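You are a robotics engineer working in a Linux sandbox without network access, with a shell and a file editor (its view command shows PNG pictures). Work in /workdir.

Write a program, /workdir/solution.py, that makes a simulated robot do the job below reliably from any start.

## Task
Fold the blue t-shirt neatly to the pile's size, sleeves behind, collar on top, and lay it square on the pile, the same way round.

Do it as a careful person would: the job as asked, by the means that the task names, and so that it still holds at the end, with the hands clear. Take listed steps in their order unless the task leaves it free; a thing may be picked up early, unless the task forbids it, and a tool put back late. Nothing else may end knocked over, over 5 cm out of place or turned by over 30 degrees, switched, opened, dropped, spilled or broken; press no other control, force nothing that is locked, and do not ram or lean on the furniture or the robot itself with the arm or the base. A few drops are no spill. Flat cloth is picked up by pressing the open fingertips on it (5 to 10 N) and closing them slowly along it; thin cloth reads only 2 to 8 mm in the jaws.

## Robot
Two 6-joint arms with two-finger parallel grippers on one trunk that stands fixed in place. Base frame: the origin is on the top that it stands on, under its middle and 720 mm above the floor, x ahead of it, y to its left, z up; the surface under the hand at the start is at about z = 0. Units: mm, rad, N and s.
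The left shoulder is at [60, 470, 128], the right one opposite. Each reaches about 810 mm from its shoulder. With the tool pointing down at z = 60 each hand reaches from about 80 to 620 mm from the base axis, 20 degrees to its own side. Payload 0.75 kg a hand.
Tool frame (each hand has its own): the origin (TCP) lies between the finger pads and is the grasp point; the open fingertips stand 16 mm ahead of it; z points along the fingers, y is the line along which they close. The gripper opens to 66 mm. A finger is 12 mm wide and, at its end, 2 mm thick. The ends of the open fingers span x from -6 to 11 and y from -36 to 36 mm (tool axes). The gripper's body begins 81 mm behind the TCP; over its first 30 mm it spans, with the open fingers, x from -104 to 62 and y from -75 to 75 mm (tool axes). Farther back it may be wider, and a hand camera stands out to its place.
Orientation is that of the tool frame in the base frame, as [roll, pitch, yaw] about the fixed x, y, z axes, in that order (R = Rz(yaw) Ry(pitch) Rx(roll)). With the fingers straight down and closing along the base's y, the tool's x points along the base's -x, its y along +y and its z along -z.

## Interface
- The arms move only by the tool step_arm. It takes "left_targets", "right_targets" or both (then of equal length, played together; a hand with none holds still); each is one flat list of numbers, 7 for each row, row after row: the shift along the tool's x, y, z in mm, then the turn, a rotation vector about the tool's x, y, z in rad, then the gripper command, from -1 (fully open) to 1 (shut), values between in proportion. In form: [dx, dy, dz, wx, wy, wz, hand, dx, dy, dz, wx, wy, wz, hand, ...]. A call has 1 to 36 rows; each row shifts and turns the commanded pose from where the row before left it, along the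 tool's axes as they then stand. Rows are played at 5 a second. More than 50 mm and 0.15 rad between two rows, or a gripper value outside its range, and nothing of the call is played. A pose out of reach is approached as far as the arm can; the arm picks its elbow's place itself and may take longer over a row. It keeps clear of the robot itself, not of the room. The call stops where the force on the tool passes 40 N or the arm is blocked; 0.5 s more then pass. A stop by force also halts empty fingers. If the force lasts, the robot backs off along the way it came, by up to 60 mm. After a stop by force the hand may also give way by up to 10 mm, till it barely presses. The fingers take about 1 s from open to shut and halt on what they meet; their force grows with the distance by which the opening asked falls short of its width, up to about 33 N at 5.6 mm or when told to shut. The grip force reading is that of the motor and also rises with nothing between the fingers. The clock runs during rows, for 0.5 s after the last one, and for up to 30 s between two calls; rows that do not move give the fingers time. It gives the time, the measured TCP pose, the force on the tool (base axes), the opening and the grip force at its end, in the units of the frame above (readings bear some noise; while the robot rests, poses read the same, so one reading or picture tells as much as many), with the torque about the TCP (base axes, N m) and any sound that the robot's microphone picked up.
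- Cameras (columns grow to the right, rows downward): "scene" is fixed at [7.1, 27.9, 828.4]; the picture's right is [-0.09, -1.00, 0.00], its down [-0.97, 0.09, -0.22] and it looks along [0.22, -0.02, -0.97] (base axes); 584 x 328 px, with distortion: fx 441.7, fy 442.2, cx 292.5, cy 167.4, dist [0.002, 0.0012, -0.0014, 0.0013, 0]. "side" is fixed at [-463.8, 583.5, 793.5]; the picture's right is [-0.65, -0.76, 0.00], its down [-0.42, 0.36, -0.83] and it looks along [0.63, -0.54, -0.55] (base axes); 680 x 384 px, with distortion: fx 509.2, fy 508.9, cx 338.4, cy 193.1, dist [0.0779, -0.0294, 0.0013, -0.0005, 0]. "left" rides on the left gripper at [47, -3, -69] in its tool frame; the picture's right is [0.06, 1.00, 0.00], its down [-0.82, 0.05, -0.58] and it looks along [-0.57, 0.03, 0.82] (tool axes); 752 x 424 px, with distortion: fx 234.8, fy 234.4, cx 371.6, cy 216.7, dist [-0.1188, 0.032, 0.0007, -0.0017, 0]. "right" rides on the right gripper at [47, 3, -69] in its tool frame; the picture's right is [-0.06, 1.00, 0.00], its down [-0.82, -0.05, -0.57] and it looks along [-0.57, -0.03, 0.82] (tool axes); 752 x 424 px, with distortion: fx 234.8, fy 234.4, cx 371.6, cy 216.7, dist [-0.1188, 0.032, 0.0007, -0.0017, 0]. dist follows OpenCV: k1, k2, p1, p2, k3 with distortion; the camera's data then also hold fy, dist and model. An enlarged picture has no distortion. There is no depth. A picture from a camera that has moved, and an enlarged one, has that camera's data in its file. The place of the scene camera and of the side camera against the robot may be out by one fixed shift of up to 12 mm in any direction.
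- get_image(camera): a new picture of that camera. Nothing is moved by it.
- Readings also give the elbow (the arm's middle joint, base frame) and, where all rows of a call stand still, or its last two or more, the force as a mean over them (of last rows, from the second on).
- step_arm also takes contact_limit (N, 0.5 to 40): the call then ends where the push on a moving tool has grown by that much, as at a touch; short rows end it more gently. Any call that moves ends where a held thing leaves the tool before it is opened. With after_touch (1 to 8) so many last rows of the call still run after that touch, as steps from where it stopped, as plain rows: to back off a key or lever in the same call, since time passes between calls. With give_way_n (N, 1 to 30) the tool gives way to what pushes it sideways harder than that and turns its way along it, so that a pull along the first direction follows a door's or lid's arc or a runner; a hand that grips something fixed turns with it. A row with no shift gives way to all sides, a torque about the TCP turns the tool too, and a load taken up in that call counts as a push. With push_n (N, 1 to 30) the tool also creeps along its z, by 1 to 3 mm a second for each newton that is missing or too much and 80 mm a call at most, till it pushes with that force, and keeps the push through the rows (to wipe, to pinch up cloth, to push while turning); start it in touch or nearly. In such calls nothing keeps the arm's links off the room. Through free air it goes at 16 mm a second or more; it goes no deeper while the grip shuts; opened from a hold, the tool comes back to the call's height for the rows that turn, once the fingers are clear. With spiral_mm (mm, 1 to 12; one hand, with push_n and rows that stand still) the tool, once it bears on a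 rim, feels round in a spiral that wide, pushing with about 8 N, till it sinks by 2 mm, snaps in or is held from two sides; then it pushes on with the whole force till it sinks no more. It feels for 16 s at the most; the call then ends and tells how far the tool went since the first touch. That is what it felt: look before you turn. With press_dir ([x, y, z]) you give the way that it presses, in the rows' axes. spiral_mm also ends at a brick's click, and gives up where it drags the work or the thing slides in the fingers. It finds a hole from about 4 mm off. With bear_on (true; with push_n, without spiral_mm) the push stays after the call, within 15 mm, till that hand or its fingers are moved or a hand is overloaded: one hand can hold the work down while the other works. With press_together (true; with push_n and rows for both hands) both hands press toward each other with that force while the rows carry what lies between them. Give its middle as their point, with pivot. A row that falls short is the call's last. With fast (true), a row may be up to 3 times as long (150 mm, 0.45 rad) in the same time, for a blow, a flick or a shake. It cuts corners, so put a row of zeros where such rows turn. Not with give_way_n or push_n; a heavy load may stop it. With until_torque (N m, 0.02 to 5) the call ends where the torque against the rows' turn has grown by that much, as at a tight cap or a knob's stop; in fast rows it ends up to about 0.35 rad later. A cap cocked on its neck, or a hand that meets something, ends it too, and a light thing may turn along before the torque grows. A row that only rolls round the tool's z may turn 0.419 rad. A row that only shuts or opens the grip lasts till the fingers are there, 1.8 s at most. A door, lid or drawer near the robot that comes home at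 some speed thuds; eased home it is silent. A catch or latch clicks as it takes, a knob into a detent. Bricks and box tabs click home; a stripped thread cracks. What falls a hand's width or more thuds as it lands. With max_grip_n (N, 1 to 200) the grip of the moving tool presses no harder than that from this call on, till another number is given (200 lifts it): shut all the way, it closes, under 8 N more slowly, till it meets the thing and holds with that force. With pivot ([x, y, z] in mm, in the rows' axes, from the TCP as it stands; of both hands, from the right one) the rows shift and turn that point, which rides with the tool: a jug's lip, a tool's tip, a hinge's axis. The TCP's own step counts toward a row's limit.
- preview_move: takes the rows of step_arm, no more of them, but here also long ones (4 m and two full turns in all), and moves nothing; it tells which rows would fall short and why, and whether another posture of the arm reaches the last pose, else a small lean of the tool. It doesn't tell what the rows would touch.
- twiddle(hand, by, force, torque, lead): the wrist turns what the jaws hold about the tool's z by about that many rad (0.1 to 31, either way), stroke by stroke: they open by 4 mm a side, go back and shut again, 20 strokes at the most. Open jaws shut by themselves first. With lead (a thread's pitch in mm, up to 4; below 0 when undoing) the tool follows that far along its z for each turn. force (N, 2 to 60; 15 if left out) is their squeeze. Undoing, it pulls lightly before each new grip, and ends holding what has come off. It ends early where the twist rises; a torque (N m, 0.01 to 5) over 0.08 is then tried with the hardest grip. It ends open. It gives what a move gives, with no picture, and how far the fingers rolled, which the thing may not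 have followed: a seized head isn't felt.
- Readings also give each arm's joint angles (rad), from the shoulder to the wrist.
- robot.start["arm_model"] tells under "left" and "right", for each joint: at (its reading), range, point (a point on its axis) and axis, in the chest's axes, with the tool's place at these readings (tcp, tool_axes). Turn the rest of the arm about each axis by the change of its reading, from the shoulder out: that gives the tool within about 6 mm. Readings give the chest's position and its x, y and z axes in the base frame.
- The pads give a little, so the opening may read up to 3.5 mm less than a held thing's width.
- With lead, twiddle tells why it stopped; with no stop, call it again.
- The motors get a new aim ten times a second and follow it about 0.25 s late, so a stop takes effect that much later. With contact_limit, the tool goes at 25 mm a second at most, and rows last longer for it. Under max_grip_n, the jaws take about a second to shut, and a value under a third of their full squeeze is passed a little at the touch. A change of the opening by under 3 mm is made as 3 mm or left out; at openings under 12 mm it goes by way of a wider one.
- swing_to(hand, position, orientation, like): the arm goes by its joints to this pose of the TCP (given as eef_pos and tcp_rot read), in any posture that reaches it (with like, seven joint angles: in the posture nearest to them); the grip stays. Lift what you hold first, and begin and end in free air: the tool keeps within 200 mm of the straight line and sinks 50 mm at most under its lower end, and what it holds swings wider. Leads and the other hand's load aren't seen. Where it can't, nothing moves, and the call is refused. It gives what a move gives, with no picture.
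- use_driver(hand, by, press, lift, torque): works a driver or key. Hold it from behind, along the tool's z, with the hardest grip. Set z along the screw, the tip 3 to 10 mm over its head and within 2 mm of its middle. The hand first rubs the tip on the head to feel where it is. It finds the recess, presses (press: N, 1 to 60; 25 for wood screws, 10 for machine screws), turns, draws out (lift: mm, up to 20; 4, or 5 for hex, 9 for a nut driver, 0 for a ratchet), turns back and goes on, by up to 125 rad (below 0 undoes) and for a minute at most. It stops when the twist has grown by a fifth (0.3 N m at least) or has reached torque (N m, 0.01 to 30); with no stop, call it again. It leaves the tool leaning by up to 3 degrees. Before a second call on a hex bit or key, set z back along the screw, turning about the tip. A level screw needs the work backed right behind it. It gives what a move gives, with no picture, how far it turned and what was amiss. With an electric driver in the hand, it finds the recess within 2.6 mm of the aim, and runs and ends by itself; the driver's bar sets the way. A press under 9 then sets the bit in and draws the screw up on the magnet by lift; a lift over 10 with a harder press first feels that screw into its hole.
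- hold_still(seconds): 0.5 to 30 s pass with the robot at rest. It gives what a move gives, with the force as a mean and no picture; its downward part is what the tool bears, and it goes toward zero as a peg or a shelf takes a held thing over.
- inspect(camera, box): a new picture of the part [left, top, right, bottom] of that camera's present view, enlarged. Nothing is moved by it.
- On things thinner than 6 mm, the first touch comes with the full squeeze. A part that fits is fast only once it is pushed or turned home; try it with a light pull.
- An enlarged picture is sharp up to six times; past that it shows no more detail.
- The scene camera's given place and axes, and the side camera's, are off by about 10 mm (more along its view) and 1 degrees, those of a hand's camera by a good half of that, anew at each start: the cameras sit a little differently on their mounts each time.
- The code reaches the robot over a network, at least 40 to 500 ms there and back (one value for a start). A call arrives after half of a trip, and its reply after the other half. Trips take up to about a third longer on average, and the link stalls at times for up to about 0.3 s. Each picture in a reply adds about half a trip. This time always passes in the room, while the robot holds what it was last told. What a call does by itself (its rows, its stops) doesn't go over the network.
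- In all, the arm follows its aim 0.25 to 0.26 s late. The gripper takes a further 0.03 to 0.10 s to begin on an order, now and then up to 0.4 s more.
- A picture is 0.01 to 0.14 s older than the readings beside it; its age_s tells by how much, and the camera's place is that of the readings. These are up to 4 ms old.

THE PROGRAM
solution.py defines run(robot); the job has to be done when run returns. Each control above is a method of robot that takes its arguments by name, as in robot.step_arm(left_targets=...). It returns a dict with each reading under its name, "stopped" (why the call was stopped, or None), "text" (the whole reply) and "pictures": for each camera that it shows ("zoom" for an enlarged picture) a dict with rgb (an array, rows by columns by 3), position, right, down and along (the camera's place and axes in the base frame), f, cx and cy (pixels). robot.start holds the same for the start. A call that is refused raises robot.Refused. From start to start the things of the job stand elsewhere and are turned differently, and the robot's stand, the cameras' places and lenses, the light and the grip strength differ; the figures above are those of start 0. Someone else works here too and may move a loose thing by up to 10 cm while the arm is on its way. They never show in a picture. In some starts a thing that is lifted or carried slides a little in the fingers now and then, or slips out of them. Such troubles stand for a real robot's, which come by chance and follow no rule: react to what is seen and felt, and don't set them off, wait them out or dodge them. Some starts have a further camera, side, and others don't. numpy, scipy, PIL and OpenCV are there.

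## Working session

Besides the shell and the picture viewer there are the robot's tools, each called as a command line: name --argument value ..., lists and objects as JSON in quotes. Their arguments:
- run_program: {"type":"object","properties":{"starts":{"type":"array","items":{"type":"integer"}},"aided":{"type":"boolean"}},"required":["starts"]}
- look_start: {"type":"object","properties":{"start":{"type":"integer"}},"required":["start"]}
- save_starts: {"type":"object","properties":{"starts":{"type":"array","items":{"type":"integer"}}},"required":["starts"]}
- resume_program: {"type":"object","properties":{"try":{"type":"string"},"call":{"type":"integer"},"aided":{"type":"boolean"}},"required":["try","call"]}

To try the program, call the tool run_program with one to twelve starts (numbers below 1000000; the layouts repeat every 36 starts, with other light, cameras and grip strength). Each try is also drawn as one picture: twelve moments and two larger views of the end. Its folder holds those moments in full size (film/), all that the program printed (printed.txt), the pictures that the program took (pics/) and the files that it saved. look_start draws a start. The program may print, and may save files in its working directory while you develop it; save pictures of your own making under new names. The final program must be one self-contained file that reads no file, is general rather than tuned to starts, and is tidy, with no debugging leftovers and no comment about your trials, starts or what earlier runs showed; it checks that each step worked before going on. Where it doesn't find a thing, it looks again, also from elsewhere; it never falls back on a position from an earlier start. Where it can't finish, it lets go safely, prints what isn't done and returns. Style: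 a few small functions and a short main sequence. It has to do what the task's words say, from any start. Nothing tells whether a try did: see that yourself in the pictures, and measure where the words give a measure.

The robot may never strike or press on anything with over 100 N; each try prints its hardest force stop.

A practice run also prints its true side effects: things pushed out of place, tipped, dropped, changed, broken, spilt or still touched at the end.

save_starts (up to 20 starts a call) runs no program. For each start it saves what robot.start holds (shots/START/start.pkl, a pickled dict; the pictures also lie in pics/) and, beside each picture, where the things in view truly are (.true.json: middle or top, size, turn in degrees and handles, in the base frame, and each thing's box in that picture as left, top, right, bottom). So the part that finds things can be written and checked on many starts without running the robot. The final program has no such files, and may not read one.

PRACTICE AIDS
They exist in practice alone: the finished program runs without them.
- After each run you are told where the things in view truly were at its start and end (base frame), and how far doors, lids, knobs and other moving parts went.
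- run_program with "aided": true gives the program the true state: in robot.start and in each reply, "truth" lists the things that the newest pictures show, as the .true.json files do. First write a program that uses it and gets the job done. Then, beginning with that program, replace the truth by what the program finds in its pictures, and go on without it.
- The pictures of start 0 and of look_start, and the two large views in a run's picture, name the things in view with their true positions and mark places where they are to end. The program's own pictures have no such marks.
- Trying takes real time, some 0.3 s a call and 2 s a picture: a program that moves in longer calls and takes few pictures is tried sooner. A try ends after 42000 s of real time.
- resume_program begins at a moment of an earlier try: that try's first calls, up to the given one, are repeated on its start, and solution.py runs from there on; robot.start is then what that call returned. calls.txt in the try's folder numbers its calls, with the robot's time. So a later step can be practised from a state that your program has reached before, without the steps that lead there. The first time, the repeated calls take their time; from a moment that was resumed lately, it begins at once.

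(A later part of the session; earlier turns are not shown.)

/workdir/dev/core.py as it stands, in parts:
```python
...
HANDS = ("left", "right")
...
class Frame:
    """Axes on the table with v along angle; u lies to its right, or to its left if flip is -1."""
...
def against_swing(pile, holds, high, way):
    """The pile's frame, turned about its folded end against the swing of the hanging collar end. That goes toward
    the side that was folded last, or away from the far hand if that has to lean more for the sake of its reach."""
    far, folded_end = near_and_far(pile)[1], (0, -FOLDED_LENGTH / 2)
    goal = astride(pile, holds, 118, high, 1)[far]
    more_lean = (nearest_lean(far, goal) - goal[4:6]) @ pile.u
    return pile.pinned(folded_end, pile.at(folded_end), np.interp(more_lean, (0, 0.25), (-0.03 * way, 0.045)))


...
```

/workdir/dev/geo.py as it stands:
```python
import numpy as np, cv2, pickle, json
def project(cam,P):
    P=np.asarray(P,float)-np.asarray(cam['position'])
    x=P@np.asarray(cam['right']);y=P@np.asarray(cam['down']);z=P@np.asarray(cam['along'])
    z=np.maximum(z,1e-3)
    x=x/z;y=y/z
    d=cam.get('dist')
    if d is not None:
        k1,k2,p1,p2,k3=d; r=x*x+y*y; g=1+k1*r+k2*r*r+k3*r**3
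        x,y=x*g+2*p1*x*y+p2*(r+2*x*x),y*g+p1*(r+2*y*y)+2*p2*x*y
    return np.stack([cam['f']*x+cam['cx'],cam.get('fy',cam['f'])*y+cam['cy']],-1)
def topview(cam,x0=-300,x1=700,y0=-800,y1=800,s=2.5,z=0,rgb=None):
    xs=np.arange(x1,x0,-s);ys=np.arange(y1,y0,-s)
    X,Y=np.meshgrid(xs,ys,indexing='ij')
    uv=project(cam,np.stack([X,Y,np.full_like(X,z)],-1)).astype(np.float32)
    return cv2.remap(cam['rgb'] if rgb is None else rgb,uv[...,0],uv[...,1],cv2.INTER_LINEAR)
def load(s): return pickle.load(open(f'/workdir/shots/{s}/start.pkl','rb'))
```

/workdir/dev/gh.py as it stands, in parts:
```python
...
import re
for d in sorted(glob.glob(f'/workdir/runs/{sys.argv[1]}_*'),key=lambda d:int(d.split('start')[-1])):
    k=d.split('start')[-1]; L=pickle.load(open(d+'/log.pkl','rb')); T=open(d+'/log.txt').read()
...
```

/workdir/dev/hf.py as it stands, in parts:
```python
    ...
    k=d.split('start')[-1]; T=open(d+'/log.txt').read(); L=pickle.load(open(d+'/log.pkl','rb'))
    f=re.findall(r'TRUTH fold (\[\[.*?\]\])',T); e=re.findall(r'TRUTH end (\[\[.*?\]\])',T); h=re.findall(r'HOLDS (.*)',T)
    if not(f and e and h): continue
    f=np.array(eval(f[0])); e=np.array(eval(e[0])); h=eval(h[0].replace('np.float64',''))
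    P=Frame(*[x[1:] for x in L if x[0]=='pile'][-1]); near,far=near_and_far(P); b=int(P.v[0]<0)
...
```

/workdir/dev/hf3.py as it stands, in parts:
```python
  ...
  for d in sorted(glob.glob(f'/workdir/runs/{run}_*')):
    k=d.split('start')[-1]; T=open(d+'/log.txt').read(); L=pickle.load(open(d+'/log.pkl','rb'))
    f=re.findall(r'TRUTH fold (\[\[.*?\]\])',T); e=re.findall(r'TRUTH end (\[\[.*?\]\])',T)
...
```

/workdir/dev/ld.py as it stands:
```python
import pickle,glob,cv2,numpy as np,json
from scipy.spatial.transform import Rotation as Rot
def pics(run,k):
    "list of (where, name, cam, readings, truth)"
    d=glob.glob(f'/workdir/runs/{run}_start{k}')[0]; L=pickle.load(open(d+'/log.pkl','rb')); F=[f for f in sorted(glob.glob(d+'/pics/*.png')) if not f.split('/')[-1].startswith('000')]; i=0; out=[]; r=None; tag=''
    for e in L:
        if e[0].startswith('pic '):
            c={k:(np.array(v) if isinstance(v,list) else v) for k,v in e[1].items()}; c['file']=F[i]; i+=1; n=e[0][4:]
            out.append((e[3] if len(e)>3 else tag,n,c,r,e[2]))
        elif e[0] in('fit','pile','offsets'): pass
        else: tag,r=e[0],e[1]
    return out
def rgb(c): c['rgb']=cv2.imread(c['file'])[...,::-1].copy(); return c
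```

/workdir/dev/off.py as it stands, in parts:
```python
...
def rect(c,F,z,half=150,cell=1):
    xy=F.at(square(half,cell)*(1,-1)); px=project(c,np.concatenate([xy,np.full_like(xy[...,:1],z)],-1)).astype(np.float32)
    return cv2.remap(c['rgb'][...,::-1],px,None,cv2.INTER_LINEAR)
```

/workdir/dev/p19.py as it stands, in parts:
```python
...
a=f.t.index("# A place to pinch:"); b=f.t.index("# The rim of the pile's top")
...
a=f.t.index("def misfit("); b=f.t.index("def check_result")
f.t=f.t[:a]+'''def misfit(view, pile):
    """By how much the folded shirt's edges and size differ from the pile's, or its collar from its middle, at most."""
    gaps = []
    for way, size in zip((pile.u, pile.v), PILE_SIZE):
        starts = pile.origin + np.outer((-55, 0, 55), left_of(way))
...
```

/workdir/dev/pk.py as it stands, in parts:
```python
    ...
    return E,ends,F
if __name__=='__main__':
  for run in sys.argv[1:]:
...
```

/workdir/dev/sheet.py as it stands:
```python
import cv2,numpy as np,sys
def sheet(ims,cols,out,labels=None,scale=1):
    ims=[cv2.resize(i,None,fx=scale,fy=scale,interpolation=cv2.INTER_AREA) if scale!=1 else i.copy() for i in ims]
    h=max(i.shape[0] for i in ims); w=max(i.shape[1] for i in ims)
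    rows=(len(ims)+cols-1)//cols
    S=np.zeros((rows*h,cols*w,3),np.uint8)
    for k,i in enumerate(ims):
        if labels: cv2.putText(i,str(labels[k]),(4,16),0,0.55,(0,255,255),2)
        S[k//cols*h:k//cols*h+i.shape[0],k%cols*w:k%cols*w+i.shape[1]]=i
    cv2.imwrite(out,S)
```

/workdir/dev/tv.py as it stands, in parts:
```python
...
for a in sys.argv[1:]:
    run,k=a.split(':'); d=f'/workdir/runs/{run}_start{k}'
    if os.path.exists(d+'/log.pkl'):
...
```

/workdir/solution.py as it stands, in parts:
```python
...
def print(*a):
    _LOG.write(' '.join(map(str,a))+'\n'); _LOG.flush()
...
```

```bash
cd /workdir/dev; cp core.py ../solution.py; cat > r57.py <<'E'
from off import *
import re
def lays(run,k):
    d=f'/workdir/runs/{run}_start{k}'; T=open(d+'/log.txt').read(); P=pics(run,k)
    return T,P
if __name__=='__main__':
  for d in sorted(glob.glob(f'/workdir/runs/{sys.argv[1]}_*')):
    k=d.split('start')[-1]; T,P=lays(sys.argv[1],k); print(k,'L%d'%(int(k)%36),re.findall(r'HOLDS (.*)',T)[0].replace('np.float64',''))
    for tag,own,top,c in re.findall(r'TRUTH (laid\d|hang\d|end) (\[\[.*?\]\]) top ([\d.]+) corners (.*)',T):
        own,c=np.array(eval(own)),np.array(eval(c))
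        if tag[0]=='h': print('   ',tag,'neck',own[4],end='   '); continue
        hi=c[np.argsort(c[:,1])[2:]]; lo=c[np.argsort(c[:,1])[:2]]
        print('   ',tag,'neck',own[4],'hem',own[:2,0],'cuffs',own[2:4,0],'top',top,'collar end',np.sort(hi[:,0]),np.ptp(hi[:,0]),'fold end',np.sort(lo[:,0]),'v',int(lo[:,1].mean()),int(hi[:,1].mean()))
E
python3 r57.py 057
```

```text
484 L16 {'left': ((-43.92302729908645), 0.89), 'right': ((45.07340119867704), 0.31)}
    hang0 neck [ 17 130  59]       laid0 neck [  9 119  41] hem [-13  28] cuffs [-42  -7] top 86.0 collar end [-90  92] 182 fold end [-95  81] v -90 108
    hang1 neck [ 17 143  70]       laid1 neck [ 22 118  41] hem [-6 39] cuffs [-33   3] top 87.0 collar end [-88 107] 195 fold end [-93  82] v -90 105
    hang2 neck [  3 153  70]       laid2 neck [  8 121  39] hem [-9 34] cuffs [-43   1] top 86.0 collar end [-101   95] 196 fold end [-91  79] v -91 106
    hang3 neck [  8 134  70]       laid3 neck [  6 120  40] hem [-15  30] cuffs [-43   3] top 86.0 collar end [-101   92] 193 fold end [-96  84] v -91 108
    end neck [  8 119  39] hem [-16  30] cuffs [-43   3] top 83.0 collar end [-101   94] 195 fold end [-90  78] v -105 107
    end neck [  8 119  39] hem [-16  30] cuffs [-43   3] top 83.0 collar end [-101   94] 195 fold end [-90  78] v -105 107
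486 L18 {'right': ((-44.15351132264133), 0.89), 'left': ((44.55316805189822), 0.55)}
    hang0 neck [ -5 147  59]       laid0 neck [ -5 114  40] hem [-30  34] cuffs [ 0 46] top 87.0 collar end [-102  106] 208 fold end [-95  88] v -99 91
    hang1 neck [  6 142  68]       laid1 neck [  8 112  42] hem [-12  49] cuffs [25 55] top 87.0 collar end [-90 122] 212 fold end [-94  87] v -104 86
    hang2 neck [  1 126  60]       laid2 neck [ -5 111  43] hem [-16  40] cuffs [19 47] top 94.0 collar end [-101  112] 213 fold end [-90  84] v -107 83
    hang3 neck [  0 135  64]       laid3 neck [ -6 112  41] hem [-20  41] cuffs [19 39] top 87.0 collar end [-103  111] 214 fold end [-97  88] v -105 87
    end neck [-10 117  42] hem [-20  42] cuffs [19 39] top 77.0 collar end [-104  109] 213 fold end [-81  92] v -115 93
    end neck [-10 117  42] hem [-20  42] cuffs [19 39] top 77.0 collar end [-104  109] 213 fold end [-81  92] v -115 93
488 L20 {'right': ((-42.08779002304353), 0.89), 'left': ((41.78600931828113), 0.31)}
    hang0 neck [ -9 150  61]       laid0 neck [-13 115  43] hem [-26  27] cuffs [16 51] top 87.0 collar end [-98  86] 184 fold end [-77  85] v -91 99
    hang1 neck [ 14 155  71]       laid1 neck [ -3 114  43] hem [-11  41] cuffs [35 59] top 87.0 collar end [-90 102] 192 fold end [-77  82] v -92 97
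    hang2 neck [ -7 144  72]       laid2 neck [-11 117  43] hem [-14  28] cuffs [30 55] top 87.0 collar end [-99 102] 201 fold end [-75  74] v -89 96
    hang3 neck [ -2 144  71]       laid3 neck [-15 114  43] hem [-19  34] cuffs [35 52] top 83.0 collar end [-95 112] 207 fold end [-80  89] v -93 90
    end neck [-16 107  43] hem [-21  32] cuffs [33 50] top 76.0 collar end [-104   88] 192 fold end [-84  80] v -113 92
    end neck [-16 107  43] hem [-21  32] cuffs [33 50] top 76.0 collar end [-104   88] 192 fold end [-84  80] v -113 92
497 L29 {'right': ((-46.05099210711433), 0.89), 'left': ((41.79812298349552), 0.31)}
    hang0 neck [ 14 146  65]       laid0 neck [  7 112  43] hem [-50  10] cuffs [-23  30] top 85.0 collar end [-89  58] 147 fold end [-92  70] v -82 107
    hang1 neck [ 25 136  71]       laid1 neck [ 13 117  43] hem [-20  20] cuffs [-6 37] top 88.0 collar end [-83  67] 150 fold end [-91  72] v -83 114
    hang2 neck [ 13 134  72]       laid2 neck [  9 121  40] hem [-15  15] cuffs [-5 22] top 86.0 collar end [-87 101] 188 fold end [-87  65] v -80 96
    hang3 neck [  6 141  73]       laid3 neck [  0 115  43] hem [-18  10] cuffs [-9 18] top 84.0 collar end [-97  92] 189 fold end [-91  79] v -88 90
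    end neck [ -1 112  43] hem [-20   9] cuffs [-10  18] top 81.0 collar end [-98  93] 191 fold end [-94  73] v -105 88
    end neck [ -1 112  43] hem [-20   9] cuffs [-10  18] top 81.0 collar end [-98  93] 191 fold end [-94  73] v -105 88
500 L32 {'right': ((-45.91864185220473), 0.89), 'left': ((42.14115927088117), 0.55)}
    hang0 neck [  6 139  51]       laid0 neck [ 10 107  41] hem [-67  71] cuffs [13 16] top 89.0 collar end [-96  96] 192 fold end [-93  89] v -105 93
    hang1 neck [ 32 143  63]       laid1 neck [ 23 106  42] hem [-59  79] cuffs [33 32] top 86.0 collar end [-85 108] 193 fold end [-92  89] v -105 92
    hang2 neck [  6 132  62]       laid2 neck [  8 104  41] hem [-57  65] cuffs [23 19] top 87.0 collar end [-92  91] 183 fold end [-87  83] v -105 95
    hang3 neck [ 19 141  63]       laid3 neck [  9 104  42] hem [-56  72] cuffs [26 24] top 87.0 collar end [-93  90] 183 fold end [-96  93] v -107 95
    end neck [ 12 114  42] hem [-54  75] cuffs [30 26] top 83.0 collar end [-89  95] 184 fold end [-96  93] v -101 104
    end neck [ 12 114  42] hem [-54  75] cuffs [30 26] top 83.0 collar end [-89  95] 184 fold end [-96  93] v -101 104
505 L1 {'left': ((-45.155718423172466), 0.89), 'right': ((46.9217420544544), 0.31)}
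    hang0 neck [-17 154  62]       laid0 neck [ -9 115  43] hem [-55  38] cuffs [-12  17] top 85.0 collar end [-112   86] 198 fold end [-81  87] v -84 89
    hang1 neck [-11 160  74]       laid1 neck [  0 116  43] hem [-33  48] cuffs [-7 20] top 85.0 collar end [-106   96] 202 fold end [-77  87] v -87 90
    hang2 neck [-19 160  72]       laid2 neck [ -8 116  43] hem [-37  43] cuffs [-13   5] top 85.0 collar end [-106   97] 203 fold end [-72  80] v -87 89
    hang3 neck [-24 154  74]       laid3 neck [-12 115  43] hem [-37  41] cuffs [-18   0] top 86.0 collar end [-118   94] 212 fold end [-84  91] v -86 89
    end neck [ -9 110  43] hem [-35  44] cuffs [-16   2] top 80.0 collar end [-115   97] 212 fold end [-75  91] v -108 85
    end neck [ -9 110  43] hem [-35  44] cuffs [-16   2] top 80.0 collar end [-115   97] 212 fold end [-75  91] v -108 85
509 L5 {'right': ((-45.929698731266896), 0.89), 'left': ((42.44573137990473), 0.55)}
    hang0 neck [-22 139  59]       laid0 neck [-15 111  41] hem [-70  48] cuffs [24 29] top 96.0 collar end [-103   64] 167 fold end [-88  92] v -103 100
    hang1 neck [  6 153  66]       laid1 neck [ -8 111  42] hem [-54  62] cuffs [32 36] top 94.0 collar end [-97  81] 178 fold end [-86  95] v -101 98
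    hang2 neck [-13 139  64]       laid2 neck [-17 112  41] hem [-53  57] cuffs [29 26] top 94.0 collar end [-103   72] 175 fold end [-84  91] v -99 99
    hang3 neck [ -6 131  65]       laid3 neck [-18 112  41] hem [-61  55] cuffs [29 21] top 92.0 collar end [-104   69] 173 fold end [-90  95] v -100 101
    end neck [-23 118  41] hem [-66  50] cuffs [24 16] top 85.0 collar end [-109   65] 174 fold end [-89  91] v -106 106
    end neck [-23 118  41] hem [-66  50] cuffs [24 16] top 85.0 collar end [-109   65] 174 fold end [-89  91] v -106 106
511 L7 {'left': ((-43.413100434780404), 0.89), 'right': ((47.29660934932453), 0.31)}
    hang0 neck [  1 110  63]       laid0 neck [ -8 110  45] hem [-52  32] cuffs [-15   5] top 85.0 collar end [-100   69] 169 fold end [-76  86] v -88 105
    hang1 neck [  8 120  75]       laid1 neck [  8 114  43] hem [-32  55] cuffs [ 5 16] top 85.0 collar end [-88  85] 173 fold end [-76  87] v -87 107
    hang2 neck [  0 132  74]       laid2 neck [-13 105  45] hem [-35  32] cuffs [-11  -2] top 88.0 collar end [-100   63] 163 fold end [-71  83] v -89 99
    hang3 neck [-15 143  70]       laid3 neck [-10 114  43] hem [-37  38] cuffs [  0 -18] top 83.0 collar end [-100   74] 174 fold end [-81  93] v -89 102
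    end neck [ -6 110  43] hem [-33  42] cuffs [  4 -14] top 81.0 collar end [-101   79] 180 fold end [-78  92] v -102 102
    end neck [ -6 110  43] hem [-33  42] cuffs [  4 -14] top 81.0 collar end [-101   79] 180 fold end [-78  92] v -102 102
512 L8 {'left': ((-44.18074493476597), 0.89), 'right': ((45.871126189090496), 0.31)}
    hang0 neck [  4 100  64]       laid0 neck [  9 105  43] hem [-39  58] cuffs [-18  14] top 87.0 collar end [-101  100] 201 fold end [-85  85] v -98 89
    hang1 neck [ 24 121  70]       laid1 neck [ 26 108  43] hem [-22  62] cuffs [-8 20] top 87.0 collar end [-87 104] 191 fold end [-86  88] v -96 95
    hang2 neck [ 14 155  74]       laid2 neck [ 15 110  42] hem [-29  56] cuffs [-16  11] top 86.0 collar end [-89 110] 199 fold end [-83  80] v -95 92
    hang3 neck [  3 138  74]       laid3 neck [ 12 108  43] hem [-26  52] cuffs [-5  3] top 87.0 collar end [-91 107] 198 fold end [-91  89] v -97 94
    end neck [ 14 113  43] hem [-24  54] cuffs [-4  5] top 82.0 collar end [-91 109] 200 fold end [-81  89] v -107 100
    end neck [ 14 113  43] hem [-24  54] cuffs [-4  5] top 82.0 collar end [-91 109] 200 fold end [-81  89] v -107 100
513 L9 {'right': ((-44.46008812834755), 0.89), 'left': ((43.161016377639314), 0.43)}
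    hang0 neck [ 25 162  67]       laid0 neck [26 99 43] hem [-27  31] cuffs [ 8 27] top 85.0 collar end [-83  90] 173 fold end [-82  85] v -108 92
    hang1 neck [ 47 158  76]       laid1 neck [37 99 43] hem [-20  37] cuffs [19 35] top 85.0 collar end [-82  87] 169 fold end [-81  85] v -108 97
    hang2 neck [ 34 167  77]       laid2 neck [ 26 102  42] hem [-24  33] cuffs [ 6 30] top 85.0 collar end [-91  77] 168 fold end [-76  78] v -108 97
    hang3 neck [ 30 156  77]       laid3 neck [ 23 102  42] hem [-35  32] cuffs [-4 27] top 85.0 collar end [-95  72] 167 fold end [-87  87] v -108 98
    end neck [ 22 113  42] hem [-36  32] cuffs [-4 27] top 82.0 collar end [-95  86] 181 fold end [-85  90] v -108 101
    end neck [ 22 113  42] hem [-36  32] cuffs [-4 27] top 82.0 collar end [-95  86] 181 fold end [-85  90] v -108 101
514 L10 {'right': ((-43.27871976144355), 0.89), 'left': ((42.63374604855333), 0.31)}
    hang0 neck [ 23 151  63]       laid0 neck [ 12 102  43] hem [-22  26] cuffs [ 3 18] top 86.0 collar end [-94  96] 190 fold end [-93  79] v -101 91
    hang1 neck [ 41 151  72]       laid1 neck [ 28 104  43] hem [-10  38] cuffs [15 28] top 86.0 collar end [-88 111] 199 fold end [-92  79] v -101 88
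    hang2 neck [ 23 130  71]       laid2 neck [ 21 102  43] hem [-21  36] cuffs [ 6 30] top 86.0 collar end [-97 105] 202 fold end [-89  74] v -102 89
    hang3 neck [ 22 146  75]       laid3 neck [ 17 103  43] hem [-21  37] cuffs [ 3 33] top 87.0 collar end [-92  97] 189 fold end [-96  83] v -102 91
    end neck [ 18 107  43] hem [-20  38] cuffs [ 4 34] top 77.0 collar end [-92 100] 192 fold end [-93  88] v -110 96
    end neck [ 18 107  43] hem [-20  38] cuffs [ 4 34] top 77.0 collar end [-92 100] 192 fold end [-93  88] v -110 96
515 L11 {'right': ((-43.27525815410302), 0.89), 'left': ((43.666318287602934), 0.31)}
    hang0 neck [  3 139  54]       laid0 neck [ -2 114  44] hem [-36   2] cuffs [11 42] top 83.0 collar end [-96  79] 175 fold end [-94  86] v -99 94
    hang1 neck [  8 137  61]       laid1 neck [ 16 117  43] hem [-16  17] cuffs [19 48] top 84.0 collar end [-78  99] 177 fold end [-92  86] v -98 93
    hang2 neck [ -6 119  64]       laid2 neck [ -1 116  42] hem [-22  11] cuffs [20 33] top 84.0 collar end [-93  93] 186 fold end [-87  82] v -98 92
    hang3 neck [ -2 143  64]       laid3 neck [ -8 115  43] hem [-29   9] cuffs [17 29] top 88.0 collar end [-101   87] 188 fold end [-95  87] v -100 91
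    end neck [-11 115  43] hem [-30   9] cuffs [16 28] top 78.0 collar end [-104   95] 199 fold end [-91  93] v -109 87
    end neck [-11 115  43] hem [-30   9] cuffs [16 28] top 78.0 collar end [-104   95] 199 fold end [-91  93] v -109 87
```

```bash
cd /workdir/dev; cmp core.py ../solution.py && cmp core.py core_v21.py && echo "solution = v21"; cat > v57.py <<'E'
# v57.py RUN starts : scene views of each lay, rectified in the pile frame
from off import *
run=sys.argv[1]; ims=[];lab=[]
for k in sys.argv[2:]:
    P=pics(run,k); L=pickle.load(open(f'/workdir/runs/{run}_start{k}/log.pkl','rb')); F=Frame(*[e[1:] for e in L if e[0]=='pile'][-1])
    S=[p for p in P if p[1]=='scene' and 'lay_on_pile' in p[0]]; E=[p for p in P if p[1]=='scene' and '_finish' in p[0]]
    for n,p,z in [('before',S[0],35)]+[('laid%d'%i,S[2+2*i],55) for i in range(4)]+[('end',E[0],55)]:
        im=rect(rgb(p[2]),F,z,160,1.1); c=len(im)//2; cv2.rectangle(im,(c-86,c-104),(c+86,c+104),(0,0,255),1); ims.append(im); lab.append(k+' '+n)
sheet(ims,6,'/workdir/view/a.png',lab,1)
E
python3 v57.py 057 484 486 488 497 500 505
```

```text
solution = v21
```

View /workdir/view/a.png

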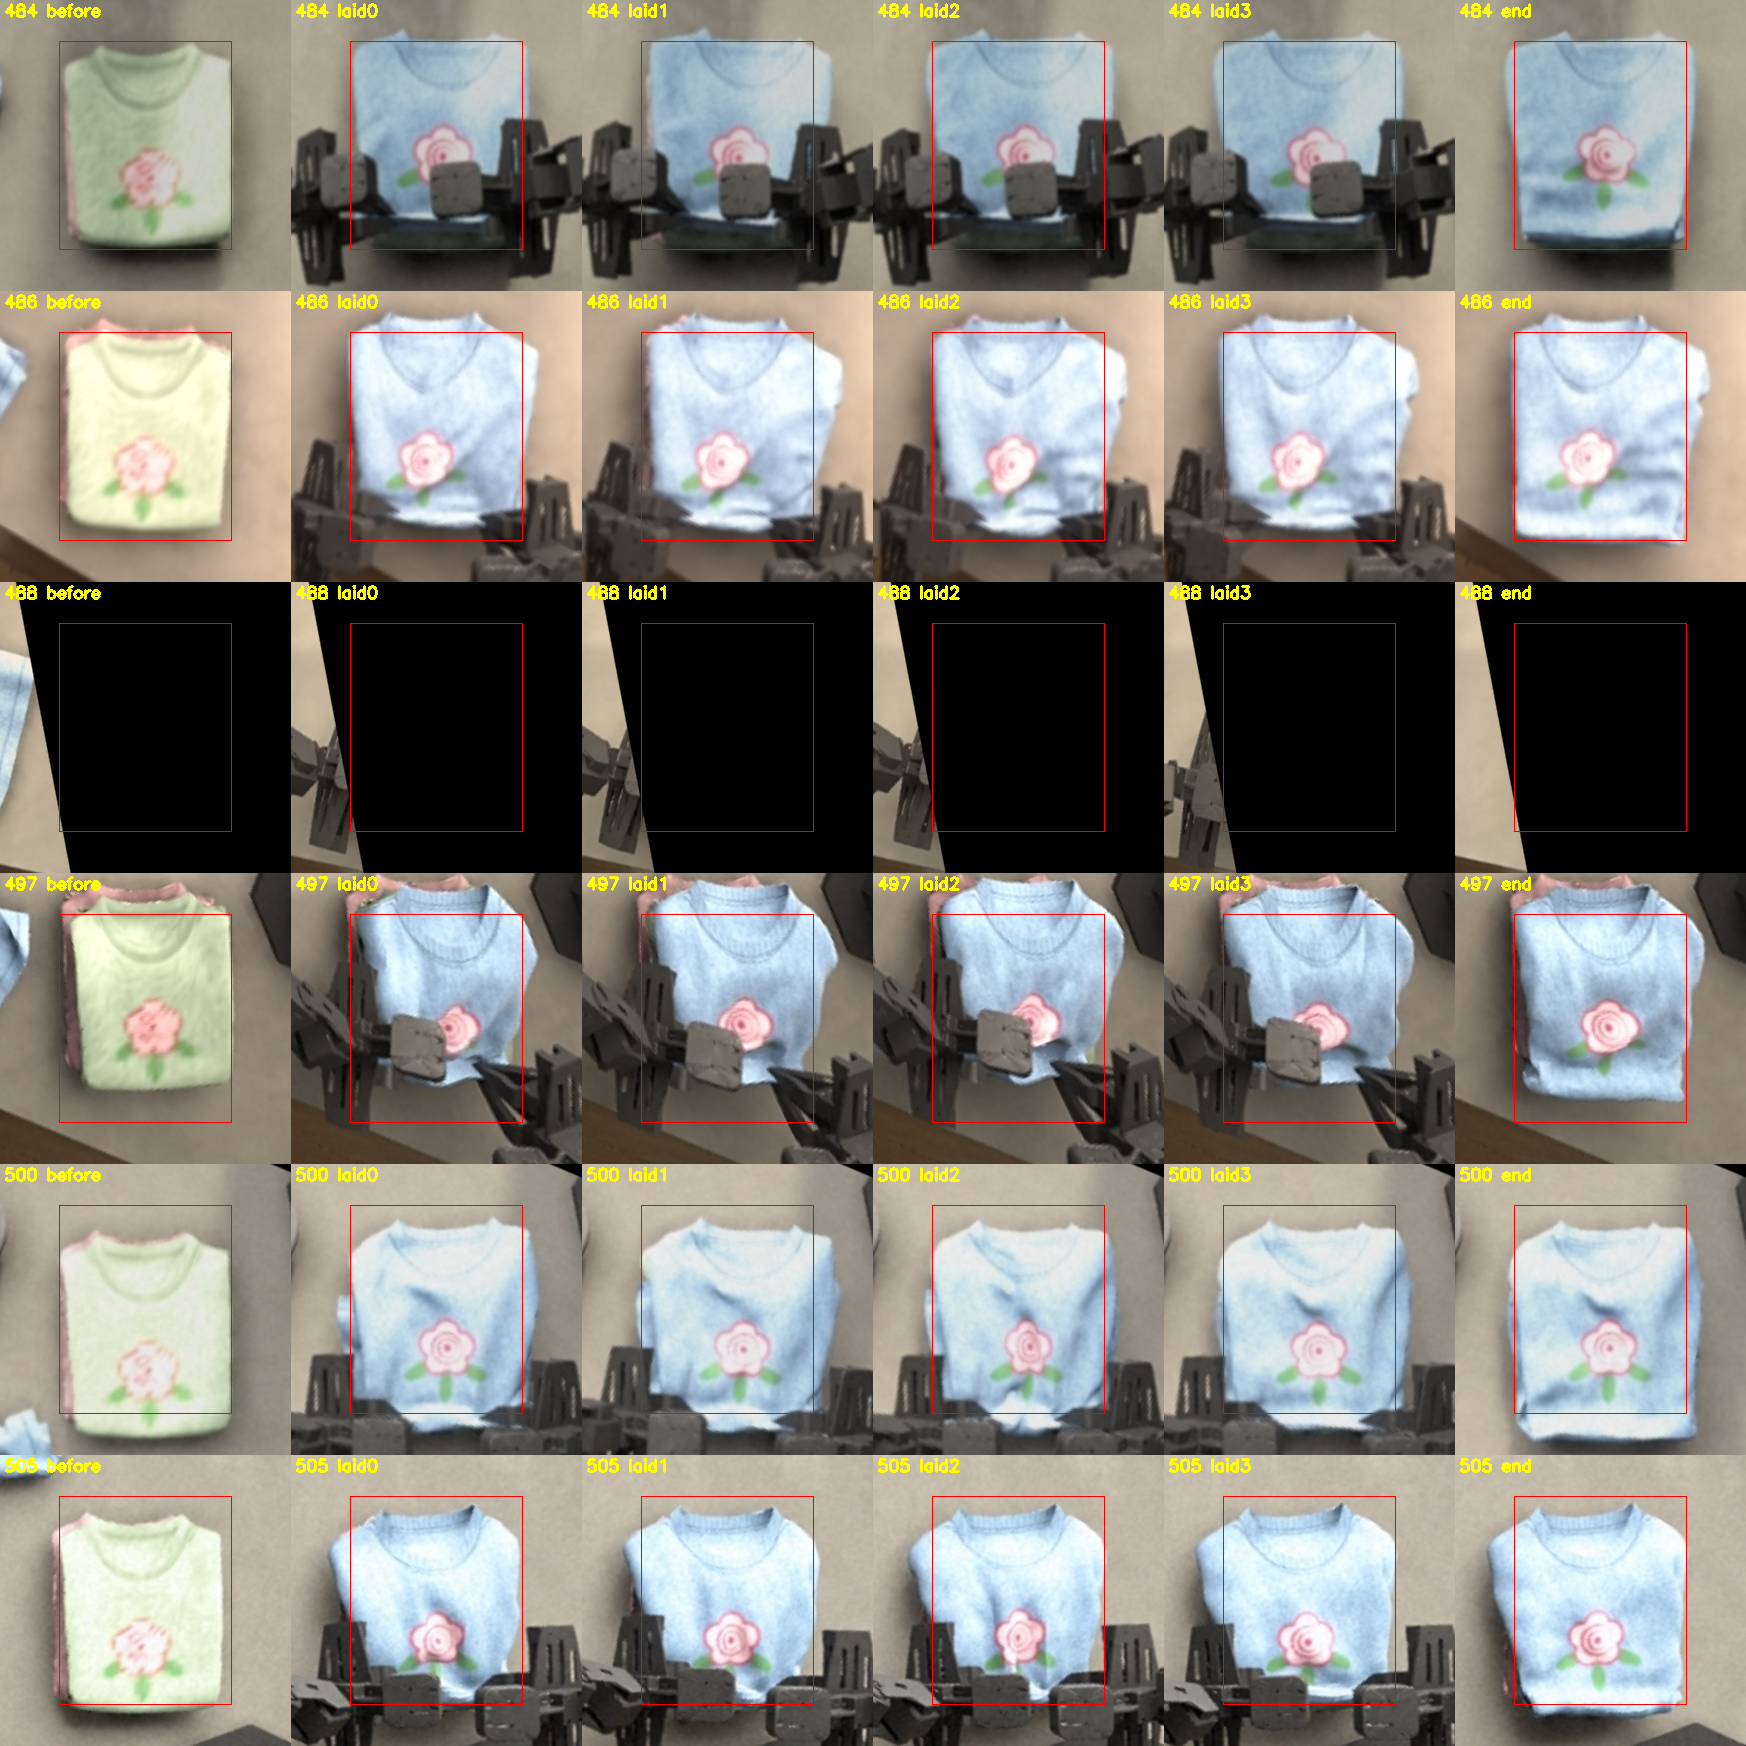

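```bash
cd /workdir/dev; python3 v57.py 057 509 511 512 513 514 515; python3 - <<'E'
from off import *
ims=[];lab=[]
for k in ('488','505','513','497'):
    P=[p for p in pics('057',k) if 'lay_on_pile' in p[0] and p[1] in HANDS]
    for p in P[2:4]: ims.append(cv2.imread(p[2]['file'])); lab.append(k+' '+p[1])
sheet(ims,2,'/workdir/view/b.png',lab,.8)
E
```

```text
(no output)
```

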